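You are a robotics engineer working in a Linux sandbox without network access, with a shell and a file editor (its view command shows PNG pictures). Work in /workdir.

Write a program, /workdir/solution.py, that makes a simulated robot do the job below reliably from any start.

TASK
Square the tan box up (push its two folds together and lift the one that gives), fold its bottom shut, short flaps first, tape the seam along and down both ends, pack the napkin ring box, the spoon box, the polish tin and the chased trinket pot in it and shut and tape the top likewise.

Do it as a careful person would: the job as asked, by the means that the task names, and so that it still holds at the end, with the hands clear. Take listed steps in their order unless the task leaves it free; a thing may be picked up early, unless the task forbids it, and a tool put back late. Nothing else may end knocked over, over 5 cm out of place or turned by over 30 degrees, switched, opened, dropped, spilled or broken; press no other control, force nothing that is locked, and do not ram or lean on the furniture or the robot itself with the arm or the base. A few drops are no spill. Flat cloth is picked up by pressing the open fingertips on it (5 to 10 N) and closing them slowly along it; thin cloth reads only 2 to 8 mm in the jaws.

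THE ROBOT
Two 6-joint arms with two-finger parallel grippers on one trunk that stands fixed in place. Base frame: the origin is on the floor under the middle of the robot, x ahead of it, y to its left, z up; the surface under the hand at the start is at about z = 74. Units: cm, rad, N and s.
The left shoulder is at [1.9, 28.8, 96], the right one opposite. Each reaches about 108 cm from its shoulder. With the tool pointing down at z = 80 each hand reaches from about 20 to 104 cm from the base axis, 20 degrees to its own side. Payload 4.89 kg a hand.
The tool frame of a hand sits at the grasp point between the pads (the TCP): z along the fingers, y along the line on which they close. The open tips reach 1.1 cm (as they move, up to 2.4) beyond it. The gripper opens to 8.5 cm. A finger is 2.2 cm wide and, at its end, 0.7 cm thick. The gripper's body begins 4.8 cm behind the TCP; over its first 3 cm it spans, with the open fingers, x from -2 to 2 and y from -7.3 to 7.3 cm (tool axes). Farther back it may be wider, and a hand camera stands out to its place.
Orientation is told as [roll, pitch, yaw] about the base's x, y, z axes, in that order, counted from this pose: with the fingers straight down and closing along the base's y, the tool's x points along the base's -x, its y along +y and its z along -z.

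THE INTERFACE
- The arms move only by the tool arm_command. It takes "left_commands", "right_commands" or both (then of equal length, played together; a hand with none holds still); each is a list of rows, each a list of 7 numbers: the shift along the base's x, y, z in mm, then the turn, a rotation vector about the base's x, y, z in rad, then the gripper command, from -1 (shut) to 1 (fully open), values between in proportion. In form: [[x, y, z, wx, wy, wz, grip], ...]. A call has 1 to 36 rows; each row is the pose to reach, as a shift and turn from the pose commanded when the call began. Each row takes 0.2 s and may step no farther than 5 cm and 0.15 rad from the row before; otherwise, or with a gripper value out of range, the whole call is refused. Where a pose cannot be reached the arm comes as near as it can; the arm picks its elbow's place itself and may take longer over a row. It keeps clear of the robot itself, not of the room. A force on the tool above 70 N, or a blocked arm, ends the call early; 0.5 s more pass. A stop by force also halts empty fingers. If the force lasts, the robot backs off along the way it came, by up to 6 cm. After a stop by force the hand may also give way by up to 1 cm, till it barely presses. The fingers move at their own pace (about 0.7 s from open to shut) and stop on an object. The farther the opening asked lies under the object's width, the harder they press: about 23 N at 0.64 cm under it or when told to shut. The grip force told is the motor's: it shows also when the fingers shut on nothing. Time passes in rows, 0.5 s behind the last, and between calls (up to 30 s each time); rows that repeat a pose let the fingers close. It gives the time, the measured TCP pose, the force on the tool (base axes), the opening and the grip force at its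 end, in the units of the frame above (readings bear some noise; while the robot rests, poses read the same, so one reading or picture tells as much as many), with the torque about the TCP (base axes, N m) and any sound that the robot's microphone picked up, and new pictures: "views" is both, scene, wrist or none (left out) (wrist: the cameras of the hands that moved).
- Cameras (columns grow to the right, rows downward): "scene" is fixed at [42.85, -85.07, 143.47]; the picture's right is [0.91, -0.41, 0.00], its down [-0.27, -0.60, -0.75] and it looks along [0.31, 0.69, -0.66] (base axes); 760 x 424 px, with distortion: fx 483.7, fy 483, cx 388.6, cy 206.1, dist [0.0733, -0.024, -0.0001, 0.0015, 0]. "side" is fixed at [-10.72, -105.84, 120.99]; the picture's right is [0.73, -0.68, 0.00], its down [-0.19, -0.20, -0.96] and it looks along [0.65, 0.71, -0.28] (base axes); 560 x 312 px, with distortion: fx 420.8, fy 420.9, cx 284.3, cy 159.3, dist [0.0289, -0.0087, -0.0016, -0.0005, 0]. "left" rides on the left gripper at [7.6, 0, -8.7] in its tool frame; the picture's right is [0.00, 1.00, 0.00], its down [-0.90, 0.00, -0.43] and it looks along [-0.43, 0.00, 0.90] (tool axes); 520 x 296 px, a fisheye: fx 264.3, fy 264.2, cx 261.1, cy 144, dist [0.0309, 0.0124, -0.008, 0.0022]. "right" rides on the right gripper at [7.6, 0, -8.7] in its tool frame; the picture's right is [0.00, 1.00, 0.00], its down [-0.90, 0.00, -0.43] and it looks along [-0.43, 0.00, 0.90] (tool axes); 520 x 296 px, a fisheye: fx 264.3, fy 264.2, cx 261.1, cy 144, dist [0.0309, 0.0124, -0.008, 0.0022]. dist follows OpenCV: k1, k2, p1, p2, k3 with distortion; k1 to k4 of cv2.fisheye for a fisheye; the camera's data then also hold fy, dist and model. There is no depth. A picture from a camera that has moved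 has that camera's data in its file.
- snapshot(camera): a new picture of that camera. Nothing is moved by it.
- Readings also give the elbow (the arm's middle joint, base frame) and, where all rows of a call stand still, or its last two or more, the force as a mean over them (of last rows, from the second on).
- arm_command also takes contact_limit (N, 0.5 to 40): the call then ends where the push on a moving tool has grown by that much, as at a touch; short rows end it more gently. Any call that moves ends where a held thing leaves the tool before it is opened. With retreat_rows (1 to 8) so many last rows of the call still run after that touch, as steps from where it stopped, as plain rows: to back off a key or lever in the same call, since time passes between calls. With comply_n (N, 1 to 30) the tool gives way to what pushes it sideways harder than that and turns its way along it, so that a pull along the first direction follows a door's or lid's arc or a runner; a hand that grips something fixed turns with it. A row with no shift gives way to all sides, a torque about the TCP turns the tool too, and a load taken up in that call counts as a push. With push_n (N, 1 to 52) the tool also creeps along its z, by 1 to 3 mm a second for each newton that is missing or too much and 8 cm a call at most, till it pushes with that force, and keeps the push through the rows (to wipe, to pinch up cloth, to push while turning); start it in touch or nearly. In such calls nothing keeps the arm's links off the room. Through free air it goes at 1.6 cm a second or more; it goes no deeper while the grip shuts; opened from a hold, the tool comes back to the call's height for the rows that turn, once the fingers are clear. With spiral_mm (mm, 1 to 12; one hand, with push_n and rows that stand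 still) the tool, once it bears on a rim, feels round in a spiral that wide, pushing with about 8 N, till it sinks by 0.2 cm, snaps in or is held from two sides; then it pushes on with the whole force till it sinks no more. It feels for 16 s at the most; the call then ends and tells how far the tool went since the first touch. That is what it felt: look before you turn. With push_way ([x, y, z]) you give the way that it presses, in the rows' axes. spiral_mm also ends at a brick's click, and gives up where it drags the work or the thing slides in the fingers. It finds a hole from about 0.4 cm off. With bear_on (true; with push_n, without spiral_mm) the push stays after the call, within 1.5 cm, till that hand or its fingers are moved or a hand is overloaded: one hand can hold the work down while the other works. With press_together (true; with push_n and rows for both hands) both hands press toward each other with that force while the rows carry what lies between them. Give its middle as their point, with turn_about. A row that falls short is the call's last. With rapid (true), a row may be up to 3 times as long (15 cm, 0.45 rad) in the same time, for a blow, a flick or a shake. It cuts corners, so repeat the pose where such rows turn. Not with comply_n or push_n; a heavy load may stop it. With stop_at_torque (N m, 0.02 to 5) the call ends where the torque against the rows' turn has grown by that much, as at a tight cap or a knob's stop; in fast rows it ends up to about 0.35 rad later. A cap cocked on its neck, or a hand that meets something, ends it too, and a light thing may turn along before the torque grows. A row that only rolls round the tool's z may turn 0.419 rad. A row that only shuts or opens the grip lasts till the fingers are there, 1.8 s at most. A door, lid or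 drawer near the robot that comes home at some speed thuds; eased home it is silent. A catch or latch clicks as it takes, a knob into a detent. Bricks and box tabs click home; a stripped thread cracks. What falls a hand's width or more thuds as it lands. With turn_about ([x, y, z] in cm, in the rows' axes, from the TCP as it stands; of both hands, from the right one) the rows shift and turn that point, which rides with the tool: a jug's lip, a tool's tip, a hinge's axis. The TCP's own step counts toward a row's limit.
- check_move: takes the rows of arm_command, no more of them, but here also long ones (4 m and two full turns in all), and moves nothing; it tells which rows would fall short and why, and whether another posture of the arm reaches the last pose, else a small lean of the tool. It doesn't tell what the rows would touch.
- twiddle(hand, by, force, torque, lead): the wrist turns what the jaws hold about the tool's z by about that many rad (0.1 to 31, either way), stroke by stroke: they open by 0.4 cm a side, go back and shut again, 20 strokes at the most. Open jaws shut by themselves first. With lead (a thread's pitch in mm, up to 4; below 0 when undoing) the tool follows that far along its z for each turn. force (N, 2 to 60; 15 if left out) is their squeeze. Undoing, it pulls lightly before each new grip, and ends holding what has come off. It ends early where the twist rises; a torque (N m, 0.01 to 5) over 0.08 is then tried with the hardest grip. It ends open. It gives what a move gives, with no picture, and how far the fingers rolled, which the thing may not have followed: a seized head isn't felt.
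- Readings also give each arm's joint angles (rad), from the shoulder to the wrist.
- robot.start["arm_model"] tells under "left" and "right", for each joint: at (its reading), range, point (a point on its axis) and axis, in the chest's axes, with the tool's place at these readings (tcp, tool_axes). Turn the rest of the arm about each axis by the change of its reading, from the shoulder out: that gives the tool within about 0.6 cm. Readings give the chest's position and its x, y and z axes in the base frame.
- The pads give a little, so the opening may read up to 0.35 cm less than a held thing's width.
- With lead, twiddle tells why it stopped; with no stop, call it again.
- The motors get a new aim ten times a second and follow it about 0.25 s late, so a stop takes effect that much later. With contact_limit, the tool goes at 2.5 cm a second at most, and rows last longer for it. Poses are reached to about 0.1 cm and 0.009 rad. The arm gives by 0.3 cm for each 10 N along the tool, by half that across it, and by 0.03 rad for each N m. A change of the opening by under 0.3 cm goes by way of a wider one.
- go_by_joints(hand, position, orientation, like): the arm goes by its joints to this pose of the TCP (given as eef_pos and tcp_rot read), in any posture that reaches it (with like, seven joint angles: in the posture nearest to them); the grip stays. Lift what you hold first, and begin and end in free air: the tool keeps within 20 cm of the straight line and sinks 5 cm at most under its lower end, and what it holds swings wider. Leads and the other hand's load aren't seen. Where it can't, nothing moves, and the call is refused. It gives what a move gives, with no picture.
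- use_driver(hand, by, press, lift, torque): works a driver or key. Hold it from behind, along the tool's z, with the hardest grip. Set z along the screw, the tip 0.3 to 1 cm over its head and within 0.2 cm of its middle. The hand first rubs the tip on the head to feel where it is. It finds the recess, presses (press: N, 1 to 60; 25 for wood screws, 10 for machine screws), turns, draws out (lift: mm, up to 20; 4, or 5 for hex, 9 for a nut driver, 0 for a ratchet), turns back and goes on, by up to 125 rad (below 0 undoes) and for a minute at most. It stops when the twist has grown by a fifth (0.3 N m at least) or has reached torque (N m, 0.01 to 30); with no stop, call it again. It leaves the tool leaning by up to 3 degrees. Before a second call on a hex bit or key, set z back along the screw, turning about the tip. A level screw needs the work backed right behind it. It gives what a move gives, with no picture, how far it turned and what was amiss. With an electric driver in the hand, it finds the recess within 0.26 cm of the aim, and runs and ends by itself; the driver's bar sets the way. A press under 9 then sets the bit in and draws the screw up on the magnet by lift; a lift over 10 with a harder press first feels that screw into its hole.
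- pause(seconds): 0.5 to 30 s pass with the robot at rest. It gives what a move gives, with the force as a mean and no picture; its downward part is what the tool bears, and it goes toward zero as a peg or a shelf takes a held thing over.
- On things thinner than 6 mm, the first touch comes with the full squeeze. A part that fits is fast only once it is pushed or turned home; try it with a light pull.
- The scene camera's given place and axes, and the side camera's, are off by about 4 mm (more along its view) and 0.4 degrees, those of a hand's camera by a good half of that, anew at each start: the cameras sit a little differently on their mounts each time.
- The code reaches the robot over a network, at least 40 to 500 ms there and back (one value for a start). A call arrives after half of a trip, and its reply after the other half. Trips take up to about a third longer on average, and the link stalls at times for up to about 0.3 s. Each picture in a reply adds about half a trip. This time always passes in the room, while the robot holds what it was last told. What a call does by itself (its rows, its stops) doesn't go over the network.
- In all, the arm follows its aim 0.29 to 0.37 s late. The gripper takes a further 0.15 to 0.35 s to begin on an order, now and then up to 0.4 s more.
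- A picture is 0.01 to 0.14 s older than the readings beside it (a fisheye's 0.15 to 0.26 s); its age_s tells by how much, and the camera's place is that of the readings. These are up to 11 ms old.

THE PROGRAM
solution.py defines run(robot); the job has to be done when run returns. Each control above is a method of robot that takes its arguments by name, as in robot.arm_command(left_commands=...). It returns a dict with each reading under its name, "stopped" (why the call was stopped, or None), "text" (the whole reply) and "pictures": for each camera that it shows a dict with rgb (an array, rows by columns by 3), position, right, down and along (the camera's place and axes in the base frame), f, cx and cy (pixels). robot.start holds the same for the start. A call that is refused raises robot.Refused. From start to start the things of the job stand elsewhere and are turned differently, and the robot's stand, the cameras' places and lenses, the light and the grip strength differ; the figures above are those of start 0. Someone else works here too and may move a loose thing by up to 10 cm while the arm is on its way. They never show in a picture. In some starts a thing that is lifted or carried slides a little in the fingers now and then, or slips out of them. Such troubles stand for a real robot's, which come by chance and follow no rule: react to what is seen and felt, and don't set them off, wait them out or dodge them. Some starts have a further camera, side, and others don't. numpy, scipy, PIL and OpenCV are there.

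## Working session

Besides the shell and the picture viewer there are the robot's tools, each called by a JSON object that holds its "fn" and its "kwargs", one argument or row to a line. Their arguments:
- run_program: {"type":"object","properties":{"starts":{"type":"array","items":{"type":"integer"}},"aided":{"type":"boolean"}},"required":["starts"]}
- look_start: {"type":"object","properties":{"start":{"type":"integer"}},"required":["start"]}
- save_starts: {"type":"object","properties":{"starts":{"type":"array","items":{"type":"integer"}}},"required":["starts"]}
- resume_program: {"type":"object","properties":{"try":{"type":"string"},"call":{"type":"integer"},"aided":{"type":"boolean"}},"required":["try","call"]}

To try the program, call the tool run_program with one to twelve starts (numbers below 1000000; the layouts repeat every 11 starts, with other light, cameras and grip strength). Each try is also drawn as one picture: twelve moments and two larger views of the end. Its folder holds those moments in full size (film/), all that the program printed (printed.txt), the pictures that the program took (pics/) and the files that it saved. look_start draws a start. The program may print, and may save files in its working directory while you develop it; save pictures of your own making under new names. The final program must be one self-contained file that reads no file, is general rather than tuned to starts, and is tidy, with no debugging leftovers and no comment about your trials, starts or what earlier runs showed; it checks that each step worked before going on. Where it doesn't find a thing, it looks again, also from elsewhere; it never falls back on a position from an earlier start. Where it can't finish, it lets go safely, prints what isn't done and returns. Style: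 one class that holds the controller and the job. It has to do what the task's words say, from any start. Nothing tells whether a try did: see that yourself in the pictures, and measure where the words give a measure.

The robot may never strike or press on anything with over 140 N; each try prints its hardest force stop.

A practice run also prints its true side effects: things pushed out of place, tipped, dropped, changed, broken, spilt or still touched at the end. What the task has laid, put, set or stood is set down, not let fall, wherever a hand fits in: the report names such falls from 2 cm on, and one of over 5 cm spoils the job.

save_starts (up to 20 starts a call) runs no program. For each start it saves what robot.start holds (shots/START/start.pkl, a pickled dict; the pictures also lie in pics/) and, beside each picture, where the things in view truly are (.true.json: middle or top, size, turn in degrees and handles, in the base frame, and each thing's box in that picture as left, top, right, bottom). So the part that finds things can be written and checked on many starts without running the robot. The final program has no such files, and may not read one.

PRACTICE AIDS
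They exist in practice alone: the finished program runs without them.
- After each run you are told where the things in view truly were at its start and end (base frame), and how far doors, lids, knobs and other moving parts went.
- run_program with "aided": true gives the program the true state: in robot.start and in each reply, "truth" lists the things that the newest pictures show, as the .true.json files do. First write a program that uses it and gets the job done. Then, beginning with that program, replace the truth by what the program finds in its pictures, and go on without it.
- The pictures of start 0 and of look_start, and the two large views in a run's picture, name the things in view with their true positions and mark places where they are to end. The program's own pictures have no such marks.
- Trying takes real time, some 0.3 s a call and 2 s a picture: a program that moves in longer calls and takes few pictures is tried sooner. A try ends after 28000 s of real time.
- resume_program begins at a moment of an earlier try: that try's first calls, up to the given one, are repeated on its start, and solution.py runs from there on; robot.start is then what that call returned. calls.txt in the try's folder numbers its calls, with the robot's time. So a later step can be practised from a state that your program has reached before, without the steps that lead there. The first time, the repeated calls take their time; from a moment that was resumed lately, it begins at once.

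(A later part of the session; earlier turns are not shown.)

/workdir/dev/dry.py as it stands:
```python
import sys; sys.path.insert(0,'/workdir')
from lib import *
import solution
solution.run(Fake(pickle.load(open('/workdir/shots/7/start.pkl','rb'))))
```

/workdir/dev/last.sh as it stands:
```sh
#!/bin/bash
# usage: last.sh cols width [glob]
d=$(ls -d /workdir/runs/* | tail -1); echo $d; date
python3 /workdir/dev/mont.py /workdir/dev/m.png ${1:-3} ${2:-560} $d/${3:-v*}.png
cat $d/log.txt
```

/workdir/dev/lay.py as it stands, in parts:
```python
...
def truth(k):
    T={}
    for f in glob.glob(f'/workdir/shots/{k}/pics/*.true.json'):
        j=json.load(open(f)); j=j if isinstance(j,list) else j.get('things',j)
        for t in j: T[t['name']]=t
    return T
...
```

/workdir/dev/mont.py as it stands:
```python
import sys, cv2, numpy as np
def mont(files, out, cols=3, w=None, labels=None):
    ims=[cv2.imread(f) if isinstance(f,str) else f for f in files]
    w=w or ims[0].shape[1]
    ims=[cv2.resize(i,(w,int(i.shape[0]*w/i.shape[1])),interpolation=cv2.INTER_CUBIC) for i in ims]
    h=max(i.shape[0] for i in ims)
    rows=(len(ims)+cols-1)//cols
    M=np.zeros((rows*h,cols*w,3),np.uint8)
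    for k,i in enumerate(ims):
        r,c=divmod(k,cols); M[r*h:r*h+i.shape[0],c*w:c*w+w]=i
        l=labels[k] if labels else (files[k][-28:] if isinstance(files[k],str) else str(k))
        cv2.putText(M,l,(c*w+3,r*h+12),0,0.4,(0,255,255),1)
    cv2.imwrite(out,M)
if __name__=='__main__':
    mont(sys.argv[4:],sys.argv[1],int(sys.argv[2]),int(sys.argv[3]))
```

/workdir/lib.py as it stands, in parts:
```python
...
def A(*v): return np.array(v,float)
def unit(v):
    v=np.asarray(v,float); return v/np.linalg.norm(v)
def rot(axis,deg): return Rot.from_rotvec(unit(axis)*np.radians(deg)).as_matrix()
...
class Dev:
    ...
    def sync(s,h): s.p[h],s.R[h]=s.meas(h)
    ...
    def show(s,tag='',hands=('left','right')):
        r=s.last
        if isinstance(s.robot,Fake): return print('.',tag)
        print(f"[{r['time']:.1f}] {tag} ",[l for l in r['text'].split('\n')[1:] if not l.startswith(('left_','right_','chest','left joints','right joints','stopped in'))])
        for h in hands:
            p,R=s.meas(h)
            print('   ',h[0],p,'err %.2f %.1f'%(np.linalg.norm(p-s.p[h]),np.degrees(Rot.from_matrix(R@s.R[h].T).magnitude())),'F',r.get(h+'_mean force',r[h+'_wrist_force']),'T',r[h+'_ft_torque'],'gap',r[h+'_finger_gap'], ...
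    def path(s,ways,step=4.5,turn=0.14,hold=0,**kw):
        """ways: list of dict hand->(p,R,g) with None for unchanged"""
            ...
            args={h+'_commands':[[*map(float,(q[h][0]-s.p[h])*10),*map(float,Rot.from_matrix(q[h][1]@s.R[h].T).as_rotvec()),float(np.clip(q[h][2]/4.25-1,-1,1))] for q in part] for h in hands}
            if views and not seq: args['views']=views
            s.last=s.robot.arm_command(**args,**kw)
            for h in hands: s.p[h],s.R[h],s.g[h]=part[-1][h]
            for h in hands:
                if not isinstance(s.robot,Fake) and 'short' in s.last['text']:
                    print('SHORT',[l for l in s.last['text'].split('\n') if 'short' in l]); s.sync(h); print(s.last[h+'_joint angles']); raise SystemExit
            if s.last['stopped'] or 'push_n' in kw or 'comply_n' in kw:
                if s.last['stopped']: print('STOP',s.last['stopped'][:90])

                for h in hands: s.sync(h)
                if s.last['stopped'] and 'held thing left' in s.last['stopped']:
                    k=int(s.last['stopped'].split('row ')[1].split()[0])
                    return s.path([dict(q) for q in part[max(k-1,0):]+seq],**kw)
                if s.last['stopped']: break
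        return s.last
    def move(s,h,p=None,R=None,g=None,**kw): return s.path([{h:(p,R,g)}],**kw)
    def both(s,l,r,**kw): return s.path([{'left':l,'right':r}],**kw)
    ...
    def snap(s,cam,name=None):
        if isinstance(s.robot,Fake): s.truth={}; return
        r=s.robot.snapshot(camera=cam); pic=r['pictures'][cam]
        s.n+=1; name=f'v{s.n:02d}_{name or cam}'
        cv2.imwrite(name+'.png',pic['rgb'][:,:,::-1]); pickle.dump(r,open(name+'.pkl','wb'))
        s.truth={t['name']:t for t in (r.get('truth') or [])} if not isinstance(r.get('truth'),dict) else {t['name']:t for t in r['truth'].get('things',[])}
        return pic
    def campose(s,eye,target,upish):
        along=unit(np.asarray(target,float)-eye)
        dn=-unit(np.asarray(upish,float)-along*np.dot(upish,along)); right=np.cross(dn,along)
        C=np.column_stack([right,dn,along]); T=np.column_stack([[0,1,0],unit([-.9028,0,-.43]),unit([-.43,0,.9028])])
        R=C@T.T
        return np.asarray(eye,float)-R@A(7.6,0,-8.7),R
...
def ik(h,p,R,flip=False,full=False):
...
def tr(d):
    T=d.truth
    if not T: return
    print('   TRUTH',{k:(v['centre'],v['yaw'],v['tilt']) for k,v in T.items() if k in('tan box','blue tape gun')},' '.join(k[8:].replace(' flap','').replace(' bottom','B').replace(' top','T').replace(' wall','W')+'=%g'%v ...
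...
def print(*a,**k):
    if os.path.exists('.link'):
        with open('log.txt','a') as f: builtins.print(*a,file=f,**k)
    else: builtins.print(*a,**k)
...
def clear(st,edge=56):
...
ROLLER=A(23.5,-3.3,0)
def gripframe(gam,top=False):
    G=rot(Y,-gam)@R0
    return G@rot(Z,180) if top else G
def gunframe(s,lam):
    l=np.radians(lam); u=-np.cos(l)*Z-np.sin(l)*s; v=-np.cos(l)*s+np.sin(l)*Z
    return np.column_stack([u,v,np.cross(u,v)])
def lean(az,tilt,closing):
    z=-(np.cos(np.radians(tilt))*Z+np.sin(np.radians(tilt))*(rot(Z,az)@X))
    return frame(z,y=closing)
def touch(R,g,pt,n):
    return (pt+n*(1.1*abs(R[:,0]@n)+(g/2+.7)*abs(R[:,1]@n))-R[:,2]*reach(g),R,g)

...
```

View /workdir/dev/m.png

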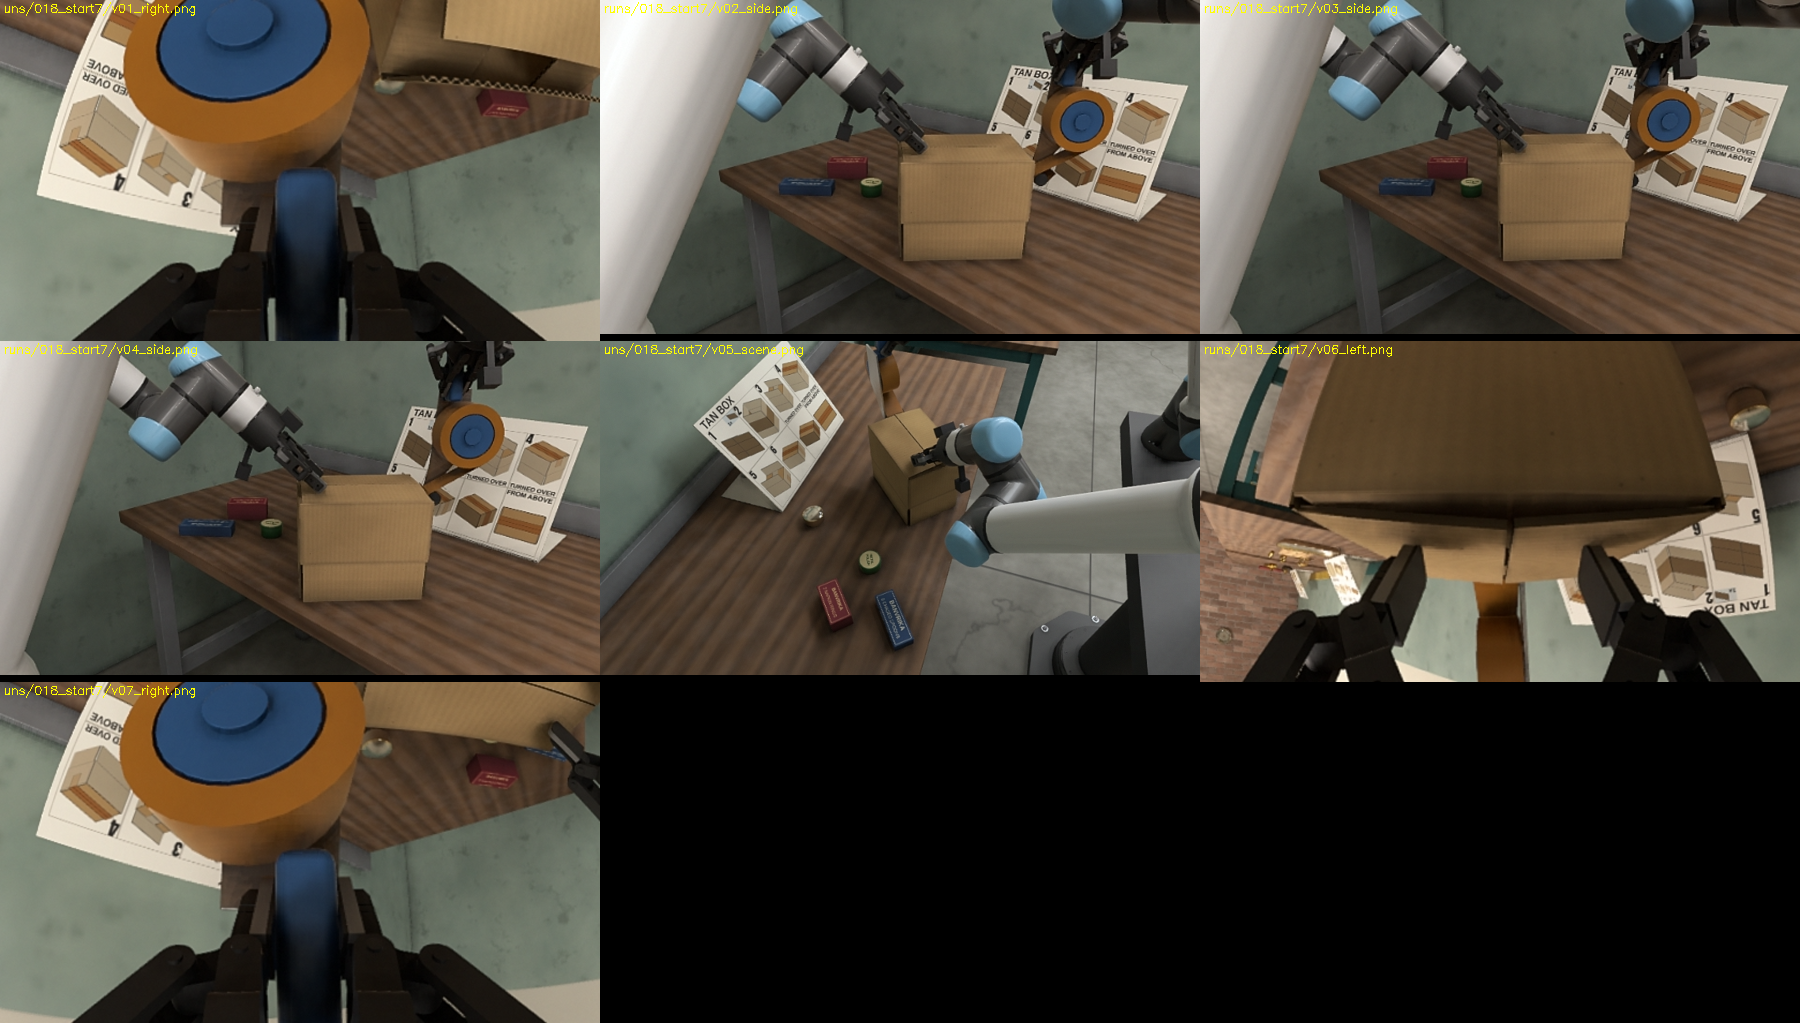

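```bash
cd /workdir && cat > solution.py <<'E'
import sys
sys.path.insert(0,'/workdir')
from lib import *
def run(robot):
    t0=time.time()
    d=Dev(robot); h='right'; d.g['left']=7
    gp=A(4.25,0,.4); GF=gripframe(44.3,True)
    beta=136; s=rot(Z,beta)@X; b=np.cross(Z,s); C=A(73.0,-7.95,92.8)
    def at(c,lam):
        G=gunframe(s,lam); return {h:(c+G@(gp-ROLLER),G@GF)}
    def on(pt,ang,lam,F=7):
        n=np.cos(np.radians(ang))*Z+np.sin(np.radians(ang))*s
        lever=np.cross(gunframe(s,lam)@(ROLLER-gp),n)@b
        return at(pt+n*(1.2-F*(.03+.0003*lever**2)),lam)
    RL=lean(beta,45,-b)
    if isinstance(robot,Fake): d.both(touch(RL,7,C+s*7,Z),on(C-s*11.1-Z,-90,0)[h]); print('go')
    d.path([{'left':touch(RL,7,C+s*7-Z*.8,Z),**on(C-s*11.1-Z*.8,-90,0)}],hold=2); d.show('hold')
    d.path([on(C-s*11.1,a,0) for a in range(-90,1,15)],step=.4); d.show('corner'); d.snap('side'); tr(d)
    d.path([on(C-s*3,0,15)],step=.6); d.show('top'); d.snap('side'); tr(d); d.snap('scene')
    R2=lean(70,50,s); P2=C-b*5.8+s*0
    R2=lean(70,50,-s)
    d.path([{'left':touch(RL,7,C+s*7+Z*5,Z)}],step=1); d.snap('side'); tr(d)
    d.path([{'left':touch(R2,0,P2+Z*5+s*3,Z)},{'left':touch(R2,0,P2+Z*1,Z)},{'left':touch(R2,0,P2-Z*.8,Z),'step':.4}],hold=2); d.show('hold2')
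    d.path([on(C+s*11.1,0,60)],step=.6); d.show('top'); d.snap('side'); tr(d); d.snap('scene')
    d.path([on(C+s*11.1,a,60+a/18) for a in range(0,91,15)],step=.4); d.show('corner')
    d.path([on(C+s*11.1-Z*6,90,65)],step=.4); d.show('down'); d.snap('side'); tr(d); d.snap('scene')
    print(time.time()-t0)
    for lam in (55,47,40,33,26):
        d.path([on(C+s*11.1-Z*6,90,lam)],step=.5,hold=3); d.show(lam)
    d.snap('side'); tr(d); d.snap('scene')
    print([v for k,v in d.truth.items() if 'tape' in k])
E
python3 dev/dry.py
```

```text
go
. hold
. corner
. top
. hold2
. top
. corner
. down
0.11930537223815918
. 55
. 47
. 40
. 33
. 26
[]
```

{"fn": "resume_program", "kwargs": {
  "try": "018_start7",
  "call": 136,
  "aided": true
}}

```text
start 7: the program ran to its end; ended at 340 s after 25 calls; force stops 0; side effects: order carton back bottom is still touched; order gun is still touched; picture: runs/019_start7/film.png
truly, at the start (base frame, cm): tan box middle [76.5, -2.5, 74.2], turned -90.0 degrees; napkin ring box middle [79.1, 32.4, 76.2], turned 133.0 degrees; tan box inside top [71.5, -2.5, 81.8], turned -90.0 degrees; spoon box middle [65.6, 31.2, 75.3], turned 130.0 degrees; polish tin middle [75.6, 16.8, 75.5], turned 123.0 degrees; chased trinket pot middle [95.1, 10.9, 75.9], turned -151.0 degrees; tan box right bottom flap middle [67.5, -21.0, 74.4], turned to -0.0 degrees (shut 90.0, open 0.0); tan box back bottom flap middle [67.1, -17.5, 75.1], turned to 0.0 degrees (shut 90.0, open 0.0); tan box right wall middle [76.5, -21.0, 74.4], turned to 2.0 degrees (shut 90.0, open 0.0); tan box back wall middle [76.5, -17.5, 75.1], turned to 178.0 degrees (shut 90.0, open 0.0); tan box right top flap middle [85.5, -21.0, 74.4],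 turned to -0.0 degrees (shut 90.0, open 0.0); blue tape gun middle [78.9, -43.6, 76.9], turned 10.0 degrees; tan box back top flap middle [85.9, -17.5, 75.1], turned to 0.0 degrees (shut 90.0, open 0.0); tan box front bottom flap middle [67.1, -2.5, 74.2], turned to 0.0 degrees (shut 90.0, open 0.0); tan box left bottom flap middle [67.5, 1.0, 74.8], turned to 0.0 degrees (shut 90.0, open 0.0); tan box left wall middle [76.5, 1.0, 74.8], turned to 2.0 degrees (shut 90.0, open 0.0)
truly, at the end (base frame, cm): tan box middle [68.2, -13.4, 87.1], turned -43.0 degrees; napkin ring box middle [79.1, 32.4, 76.2], turned 133.0 degrees; tan box inside top [73.4, -7.8, 92.1], turned -43.0 degrees; spoon box middle [65.6, 31.2, 75.3], turned 130.0 degrees; polish tin middle [75.7, 19.5, 75.5], turned 119.0 degrees; chased trinket pot middle [95.1, 10.9, 75.9], turned -151.0 degrees; tan box back bottom flap middle [76.1, -5.1, 92.7], turned to 90.3 degrees (shut 90.0, open 0.0); blue tape gun middle [63.0, 2.0, 102.5], turned -43.0 degrees; tan box back wall middle [78.7, -2.3, 87.1], turned to 90.5 degrees (shut 90.0, open 0.0); tan box left bottom flap middle [68.1, -2.8, 92.3], turned to 90.0 degrees (shut 90.0, open 0.0); tan box front bottom flap middle [70.8, -10.6, 92.7], turned to 90.2 degrees (shut 90.0, open 0.0); tan box left wall middle [65.3, -0.2, 87.1], turned to 89.5 degrees (shut 90.0, open 0.0); tan box right wall middle [81.6, -15.5, 87.1], turned to 89.5 degrees (shut 90.0, open 0.0); tan box back top flap middle [78.6, -2.4, 77.8], turned to 2.5 degrees (shut 90.0, open 0.0); tan box left top flap middle [65.3, -0.2, 78.1], turned to 0.0 degrees (shut 90.0, open 0.0); tan box right top flap middle [81.6, -15.5, 78.1], turned to -0.0 degrees (shut 90.0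, open 0.0)
truly, parts that move: tan box right bottom flap turns from 90 (shut) to 0 (open) degrees: -0 at the start, -0 to 90.1 on the way, 90 at the end; tan box back bottom flap turns from 90 (shut) to 0 (open) degrees: 0 at the start, 0 to 90.3 on the way, 90.3 at the end; tan box right wall turns from 90 (shut) to 0 (open) degrees: 2 at the start, 2 to 90.2 on the way, 89.5 at the end; tan box back wall turns from 90 (shut) to 0 (open) degrees: 178 at the start, 89.8 to 178 on the way, 90.5 at the end; tan box right top flap turns from 90 (shut) to 0 (open) degrees: -0 at the start, -0 to -0 on the way, -0 at the end; tan box back top flap turns from 90 (shut) to 0 (open) degrees: 0 at the start, 0 to 2.6 on the way, 2.5 at the end; tan box front bottom flap turns from 90 (shut) to 0 (open) degrees: 0 at the start, 0 to 90.3 on the way, 90.2 at the end; tan box left bottom flap turns from 90 (shut) to 0 (open) degrees: 0 at the start, 0 to 90.1 on the way, 90 at the end
```

```bash
cd /workdir && dev/last.sh 3 600; tail -28 runs/019*/calls.txt
```

```text
/workdir/runs/019_start7
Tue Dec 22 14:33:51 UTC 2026
[287.1] hold  []
    l [67.09 -2.35 94.61] err 0.70 0.9 F [-2.03, 0.72, 20.84] T [-0.03, 0.0, -0.09] gap 7.3 7.0
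    r [ 83.29 -18.5  111.3 ] err 0.14 0.4 F [4.46, -4.29, -3.57] T [-0.84, -0.77, -0.11] gap 2.33 27.4
[289.7] corner  ['heard: rip']
    l [67.17 -2.45 94.62] err 0.72 1.1 F [2.0, -0.2, 19.4] T [-0.07, -0.07, -0.04] gap 7.3 5.1
    r [ 82.97 -18.12 113.25] err 0.28 2.1 F [0.1, 0.0, 0.5] T [0.11, 0.1, 0.02] gap 2.21 26.2
   TRUTH {'tan box': ([67.9, -13.3, 87.1], -43.0, 90), 'blue tape gun': ([84.6, -18.7, 108.0], 130.0, 90)} backB=90.3 backT=1.8 frontB=90.3 frontT=-0.7 leftB=90.1 leftW=89.5 rightB=90
[295.4] top  ['heard: rip, rip, rip']
    l [67.17 -2.45 94.62] err 0.72 1.1 F [0.3, -1.0, 21.1] T [-0.04, -0.11, -0.03] gap 7.3 5.1
    r [ 73.36  -9.11 113.56] err 0.40 1.5 F [0.9, -0.2, 4.1] T [-0.15, -0.05, -0.03] gap 2.21 26.3
   TRUTH {'tan box': ([67.9, -13.3, 87.1], -43.0, 90), 'blue tape gun': ([76.0, -10.6, 109.0], -43.0, 90)} backB=90.3 backT=1.8 frontB=90.3 frontT=-0.7 leftB=90.1 leftW=89.5 rightB=90.1
STOP stopped in row 4 (left hand): the held thing left the tool; the commanded pose is now the 
   TRUTH {'tan box': ([67.9, -13.3, 87.1], -43.0, 90), 'blue tape gun': ([76.0, -10.6, 109.0], -44.0, 90)} backB=90.3 frontB=90.3 frontT=-0.6 leftB=90 leftW=89.5 rightB=90 rightW=89.5
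[304.3] hold2  []
    l [77.77 -1.89 95.16] err 0.67 0.6 F [-3.72, 1.84, 16.52] T [-0.11, 0.13, -0.1] gap 0.0 17.0
    r [ 73.38  -9.08 113.59] err 0.42 1.9 F [0.21, 0.24, -4.06] T [0.1, 0.14, 0.02] gap 2.21 27.2
[315.7] top  ['heard: rip']
    l [77.79 -1.9  95.16] err 0.67 0.7 F [-2.8, 1.3, 15.3] T [-0.14, 0.09, -0.09] gap 0.0 17.4
    r [ 53.53   9.92 106.21] err 0.58 1.7 F [-3.2, 1.6, -0.8] T [0.06, 0.06, 0.0] gap 2.2 26.8
   TRUTH {'tan box': ([68.0, -13.3, 87.1], -43.0, 90), 'blue tape gun': ([57.8, 6.9, 105.1], -44.0, 90)} backB=90.3 backT=2.6 frontB=90.3 leftB=90 leftW=89.4 rightB=90 rightW=89.4
[319.9] corner  []
    l [77.8  -1.9  95.16] err 0.67 0.7 F [-2.4, 1.7, 16.5] T [-0.14, 0.14, -0.05] gap 0.0 16.6
    r [ 52.41  11.1  104.4 ] err 0.54 1.7 F [-0.7, 1.8, -3.8] T [0.19, 0.22, 0.04] gap 2.2 27.0
[323.8] down  ['heard: rip']
    l [77.81 -1.9  95.16] err 0.68 0.7 F [-2.5, 1.2, 16.3] T [-0.14, 0.1, -0.01] gap 0.0 16.8
    r [52.4  11.06 98.2 ] err 0.39 1.9 F [-0.9, 0.7, -3.6] T [0.29, 0.35, 0.02] gap 2.2 26.6
   TRUTH {'tan box': ([68.0, -13.3, 87.1], -43.0, 90), 'blue tape gun': ([56.8, 7.9, 97.4], -44.0, 90)} backB=90.3 backT=2.6 frontB=90.3 leftB=90 leftW=89.4 rightB=90 rightW=89.4
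62.16033577919006
[328.4] 55  []
    l [77.82 -1.9  95.16] err 0.68 0.8 F [-1.73, 1.16, 16.67] T [-0.16, 0.12, -0.02] gap 0.0 17.1
    r [ 54.19   9.47 100.92] err 0.40 2.2 F [-1.27, 0.92, -4.25] T [0.42, 0.46, -0.04] gap 2.2 26.8
[331.1] 47  []
    l [77.82 -1.91 95.16] err 0.68 0.8 F [-1.36, 0.85, 16.65] T [-0.18, 0.08, -0.04] gap 0.0 17.7
    r [ 55.72   8.06 102.73] err 0.42 1.9 F [-1.79, 1.45, -4.73] T [0.44, 0.47, -0.02] gap 2.2 26.4
[333.6] 40  ['heard: snap']
    l [77.82 -1.91 95.16] err 0.68 0.8 F [-1.11, 0.75, 16.32] T [-0.18, 0.08, -0.01] gap 0.0 17.0
    r [ 57.16   6.7  104.17] err 0.56 2.4 F [-2.65, 2.32, -4.67] T [0.56, 0.59, -0.08] gap 2.2 26.9
[336.2] 33  []
    l [77.84 -1.98 95.19] err 0.70 0.9 F [1.63, -1.83, 15.68] T [-0.2, -0.02, 0.04] gap 0.0 17.1
    r [ 58.46   5.26 105.54] err 0.97 2.7 F [-7.58, 7.04, 1.88] T [0.7, 0.83, 0.03] gap 2.24 26.6
[338.7] 26  []
    l [77.85 -1.99 95.19] err 0.70 0.9 F [2.91, -1.95, 15.24] T [-0.24, -0.05, 0.04] gap 0.0 16.7
    r [ 60.05   3.75 106.64] err 1.27 3.1 F [-9.9, 8.7, 8.32] T [0.96, 0.78, 0.24] gap 2.36 27.2
   TRUTH {'tan box': ([68.2, -13.4, 87.1], -43.0, 90), 'blue tape gun': ([63.0, 2.0, 102.5], -43.0, 91)} backB=90.3 backT=2.5 frontB=90.2 leftB=90 leftW=89.5 rightB=90 rightW=89.5
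[{'name': 'blue tape gun', 'centre': [63.0, 2.0, 102.5], 'size': [30.7, 12.5, 5.8], 'yaw': -43.0, 'tilt': 91, 'foot_top_z': [86.0, 119.1], 'handles': [[59.5, 5.3, 110.8]]}]
134 281.6 s arm_command
135 283.6 s arm_command
136 285.6 s arm_command
137 287.1 s arm_command
138 289.7 s arm_command
139 289.9 s snapshot
140 295.4 s arm_command
141 295.6 s snapshot
142 296.0 s snapshot
143 297.7 s arm_command
144 299.2 s arm_command
145 299.5 s snapshot
146 304.3 s arm_command
147 312.4 s arm_command
148 315.7 s arm_command
149 316.0 s snapshot
150 316.4 s snapshot
151 319.9 s arm_command
152 323.8 s arm_command
153 324.0 s snapshot
154 324.4 s snapshot
155 328.4 s arm_command
156 331.1 s arm_command
157 333.6 s arm_command
158 336.2 s arm_command
159 338.7 s arm_command
160 339.0 s snapshot
161 339.4 s snapshot
```

View /workdir/dev/m.png

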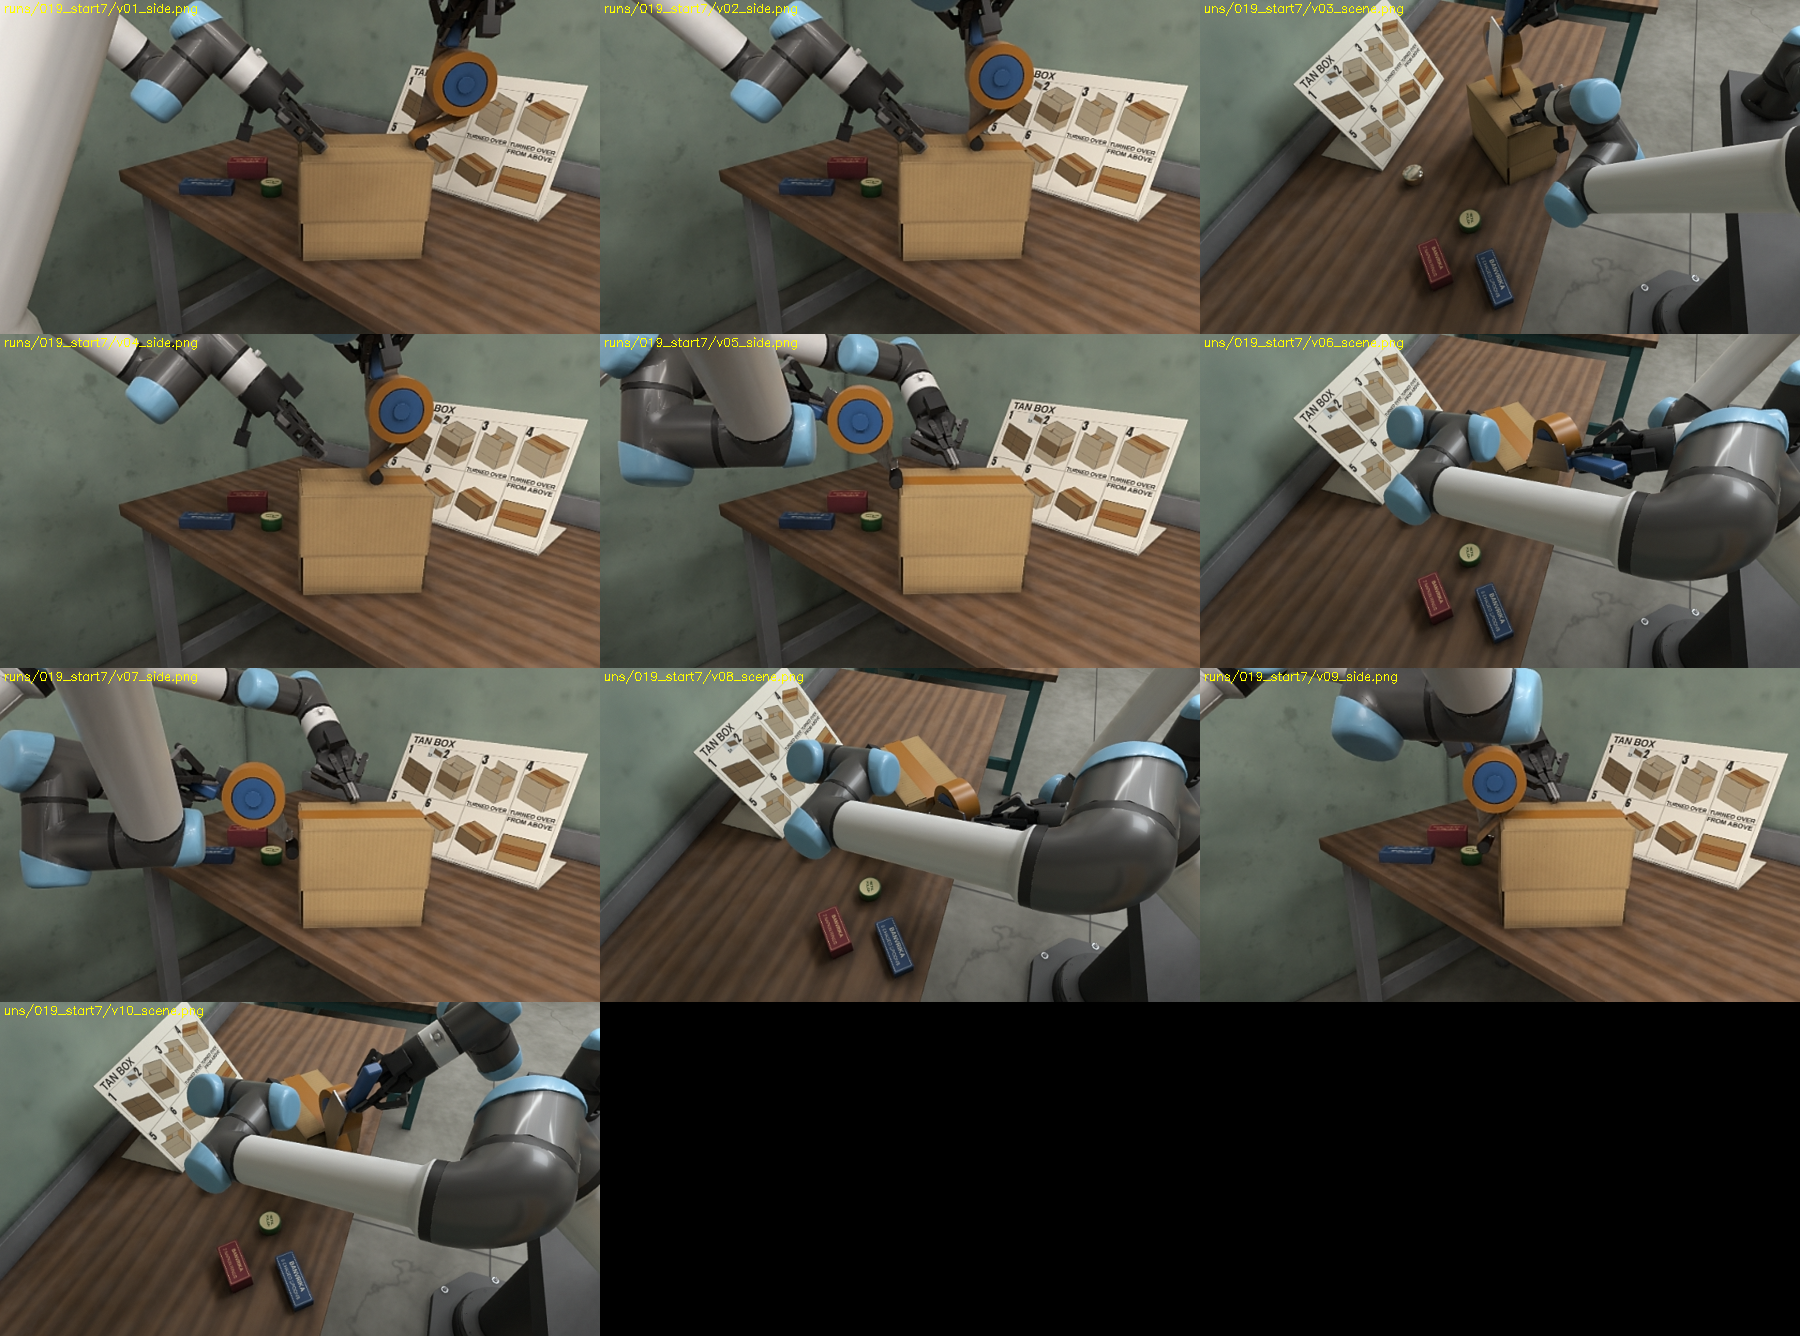

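```bash
cd /workdir && python3 - <<'E'
s=open('lib.py').read()
s=s.replace("""                for h in hands: s.sync(h)
                if s.last['stopped'] and""","""                for h in s.p: s.sync(h)
                if s.last['stopped'] and""").replace("s.last['stopped'][:90]","s.last['stopped'][:300]")
open('lib.py','w').write(s)
E
cat > solution.py <<'E'
import sys
sys.path.insert(0,'/workdir')
from lib import *
def run(robot):
    t0=time.time()
    d=Dev(robot); h='right'
    gp=A(4.25,0,.4); GF=gripframe(44.3,True)
    beta=137; s=rot(Z,beta)@X; b=np.cross(Z,s); C=A(73.3,-7.75,92.8)
    def at(c,lam):
        G=gunframe(s,lam); return {h:(c+G@(gp-ROLLER),G@GF)}
    R2=lean(70,50,-s); P2=C-b*5.8
    if isinstance(robot,Fake): d.both(touch(R2,0,P2,Z),at(C+s*12.5-Z*6,40)[h]); print('go')
    d.move(h,d.p[h]+s*3,step=.5,hold=3); d.show('off')
    d.move(h,d.p[h]+s*3+Z*12,step=1.5,hold=3); d.show('off'); d.snap('side')
    d.move('left',d.p['left']+Z*8+Y*10,g=8); d.snap('side'); tr(d)
    G0=rot(Z,10); H=A(70.0,-46.9,76.9); p=H+G0@gp; R=G0@GF
    d.path([{h:(A(62,-35,115),R@rot(Z,-180))},{h:(A(72,-50,106),R@rot(Z,-180))},{h:(A(72,-50,106),R)},{h:(p+Z*4,)},{h:(p,),'step':.6}],hold=2); d.show('down')
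    d.move(h,g=5,hold=3); d.move(h,p+Z*15,g=8.5)
    d.path([{h:d.campose(C-s*24+b*6+Z*4,C-s*11-Z*4,Z),'left':d.campose(C+s*25+Z*5,C+s*11-Z*4,-Z)}],hold=2)
    d.snap('left'); d.snap('right'); tr(d); print(list(d.truth))
    d.path([{h:(A(70,-40,110),),'left':d.campose(C+s*4+Z*20,C,s)}],hold=2); d.snap('left'); tr(d)
E
python3 dev/dry.py
```

```text
go
. off
. off
. down
   WARN {'right reach': -1.0} {'left': (array([63.09,  1.77, 94.41]), array([ 0.35,  0.41,  0.  ,  1.86,  2.78,  1.36, -0.35])), 'right': (array([ 83.66, -20.93,  88.65]), None)}
[]
   WARN {'right reach': -1.0, 'llim': -0.14, 'left reach': -1.0} {'left': (array([ 74.21,  -8.6 , 102.51]), None), 'right': (array([ 70., -40., 110.]), array([-0.45,  0.95,  0.  ,  0.59,  0.06,  0.84,  0.06]))}
```

```bash
cd /workdir && cat >> lib.py <<'E'
def view(d,h,eye,target):
    best=None; al=unit(target-eye); u0=np.cross(al,A(.3,.5,.1))
    for a in range(0,360,15):
        p,R=d.campose(eye,target,rot(al,a)@u0); c=clear({h:(p,R,8)})
        q=ik(h,p,R)
        if q is None: continue
        sc=min(c[h[0]+'lim'],.5)+min(c[h[0]+'tab'],4)/8-R[2,2]*.3
        if best is None or sc>best[0]: best=sc,p,R
    return best[1],best[2],8.5
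E
sed -i "s/d.campose(C-s\*24+b\*6+Z\*4,C-s\*11-Z\*4,Z)/view(d,h,C-s*22+b*12+Z*5,C-s*11-Z*4)/; s/d.campose(C+s\*4+Z\*20,C,s)/view(d,'left',C+s*8+Z*20,C)/; s/{h:(A(70,-40,110),)/{h:(A(65,-40,110),R0)/" solution.py; python3 dev/dry.py
```

```text
go
. off
. off
. down
[]
```

{"fn": "resume_program", "kwargs": {
  "try": "019_start7",
  "call": 157,
  "aided": true
}}

```text
start 7: the program ran to its end; ended at 373 s after 14 calls; force stops 0; side effects: none; picture: runs/020_start7/film.png
truly, at the start (base frame, cm): tan box middle [76.5, -2.5, 74.2], turned -90.0 degrees; napkin ring box middle [79.1, 32.4, 76.2], turned 133.0 degrees; tan box inside top [71.5, -2.5, 81.8], turned -90.0 degrees; spoon box middle [65.6, 31.2, 75.3], turned 130.0 degrees; polish tin middle [75.6, 16.8, 75.5], turned 123.0 degrees; chased trinket pot middle [95.1, 10.9, 75.9], turned -151.0 degrees; tan box right bottom flap middle [67.5, -21.0, 74.4], turned to -0.0 degrees (shut 90.0, open 0.0); tan box back bottom flap middle [67.1, -17.5, 75.1], turned to 0.0 degrees (shut 90.0, open 0.0); tan box right wall middle [76.5, -21.0, 74.4], turned to 2.0 degrees (shut 90.0, open 0.0); tan box back wall middle [76.5, -17.5, 75.1], turned to 178.0 degrees (shut 90.0, open 0.0); tan box right top flap middle [85.5, -21.0, 74.4], turned to -0.0 degrees (shut 90.0, open 0.0); blue tape gun middle [78.9, -43.6, 76.9], turned 10.0 degrees; tan box back top flap middle [85.9, -17.5, 75.1], turned to 0.0 degrees (shut 90.0, open 0.0); tan box front bottom flap middle [67.1, -2.5, 74.2], turned to 0.0 degrees (shut 90.0, open 0.0); tan box left bottom flap middle [67.5, 1.0, 74.8], turned to 0.0 degrees (shut 90.0, open 0.0); tan box left wall middle [76.5, 1.0, 74.8],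 turned to 2.0 degrees (shut 90.0, open 0.0)
truly, at the end (base frame, cm): tan box middle [68.1, -12.5, 87.1], turned -42.0 degrees; napkin ring box middle [79.1, 32.4, 76.2], turned 133.0 degrees; tan box inside top [73.2, -6.8, 92.1], turned -42.0 degrees; spoon box middle [65.6, 31.2, 75.3], turned 130.0 degrees; polish tin middle [75.7, 19.5, 75.5], turned 119.0 degrees; chased trinket pot middle [95.1, 10.9, 75.9], turned -151.0 degrees; tan box front bottom flap middle [70.6, -9.7, 92.7], turned to 90.2 degrees (shut 90.0, open 0.0); tan box back bottom flap middle [75.9, -4.0, 92.7], turned to 90.3 degrees (shut 90.0, open 0.0); tan box left bottom flap middle [67.8, -1.9, 92.3], turned to 90.0 degrees (shut 90.0, open 0.0); tan box right bottom flap middle [78.7, -11.8, 92.3], turned to 90.0 degrees (shut 90.0, open 0.0); tan box left wall middle [65.0, 0.7, 87.1], turned to 89.5 degrees (shut 90.0, open 0.0); tan box back wall middle [78.5, -1.2, 87.1], turned to 90.5 degrees (shut 90.0, open 0.0); tan box right wall middle [81.6, -14.4, 87.1], turned to 89.5 degrees (shut 90.0, open 0.0); tan box front top flap middle [68.0, -12.5, 77.8], turned to -0.6 degrees (shut 90.0, open 0.0); tan box left top flap middle [65.0, 0.7, 78.2], turned to 0.0 degrees (shut 90.0, open 0.0); tan box back top flap middle [78.4, -1.3, 77.8], turned to 1.7 degrees (shut 90.0, open 0.0)
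truly, parts that move: tan box right bottom flap turns from 90 (shut) to 0 (open) degrees: -0 at the start, -0 to 90.1 on the way, 90 at the end; tan box back bottom flap turns from 90 (shut) to 0 (open) degrees: 0 at the start, 0 to 90.3 on the way, 90.3 at the end; tan box right wall turns from 90 (shut) to 0 (open) degrees: 2 at the start, 2 to 89.5 on the way, 89.5 at the end; tan box back wall turns from 90 (shut) to 0 (open) degrees: 178 at the start, 90 to 178 on the way, 90.5 at the end; tan box right top flap turns from 90 (shut) to 0 (open) degrees: -0 at the start, -0 to -0 on the way, -0 at the end; tan box back top flap turns from 90 (shut) to 0 (open) degrees: 0 at the start, 0 to 2.6 on the way, 1.7 at the end; tan box front bottom flap turns from 90 (shut) to 0 (open) degrees: 0 at the start, 0 to 90.3 on the way, 90.2 at the end; tan box left bottom flap turns from 90 (shut) to 0 (open) degrees: 0 at the start, 0 to 90.1 on the way, 90 at the end
```

```bash
cd /workdir && dev/last.sh 2 900; tail -8 runs/020*/calls.txt
```

```text
/workdir/runs/020_start7
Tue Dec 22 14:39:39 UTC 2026
[335.4] off  []
    l [77.84 -1.93 95.17] err 0.00 0.0 F [-0.81, 0.11, 16.7] T [-0.18, 0.09, 0.0] gap 0.0 17.2
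    r [ 54.97   8.57 104.07] err 0.35 0.7 F [0.08, 0.09, -3.92] T [0.15, 0.2, -0.02] gap 2.2 26.9
[338.7] off  []
    l [77.84 -1.93 95.17] err 0.00 0.0 F [-0.5, 0.11, 16.49] T [-0.15, 0.11, -0.03] gap 0.0 17.4
    r [ 52.81  10.74 116.02] err 0.37 0.7 F [-0.48, 0.31, -3.71] T [0.1, 0.21, -0.01] gap 2.2 26.8
   TRUTH {'tan box': ([68.1, -12.5, 87.1], -42.0, 90), 'blue tape gun': ([56.8, 8.1, 112.8], -44.0, 90)} backB=90.3 backT=1.7 frontB=90.2 leftB=90 leftW=89.5 rightB=90 rightW=89.5
[354.5] down  []
    l [ 77.44   7.98 102.28] err 0.98 0.5 F [0.16, 0.44, -0.01] T [0.0, -0.04, 0.02] gap 7.99 0.0
    r [ 74.38 -46.25  77.65] err 0.41 1.6 F [-1.86, 0.42, 10.51] T [0.1, -0.04, 0.15] gap 2.2 26.7
   TRUTH {'tan box': ([68.1, -12.5, 87.1], -42.0, 90)} backB=90.3 frontB=90.2 frontT=-0.6 leftB=90 leftW=89.5 rightB=90 rightW=89.5
['tan box', 'napkin ring box', 'tan box inside', 'spoon box', 'polish tin', 'chased trinket pot', 'tan box left bottom flap', 'tan box left wall', 'tan box right bottom flap', 'tan box right wall', 'tan box front bottom flap', 'tan box back bottom flap', 'tan box left top flap', 'tan box back wall', 'tan box right top flap', 'tan box front top flap']
   TRUTH {'tan box': ([68.1, -12.5, 87.1], -42.0, 90)} backB=90.3 backT=1.7 frontB=90.2 frontT=-0.6 leftB=90 leftW=89.5 rightB=90 rightW=89.5
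164 354.5 s arm_command
165 357.7 s arm_command
166 359.4 s arm_command
167 367.2 s arm_command
168 367.5 s snapshot
169 367.9 s snapshot
170 372.0 s arm_command
171 372.3 s snapshot
```

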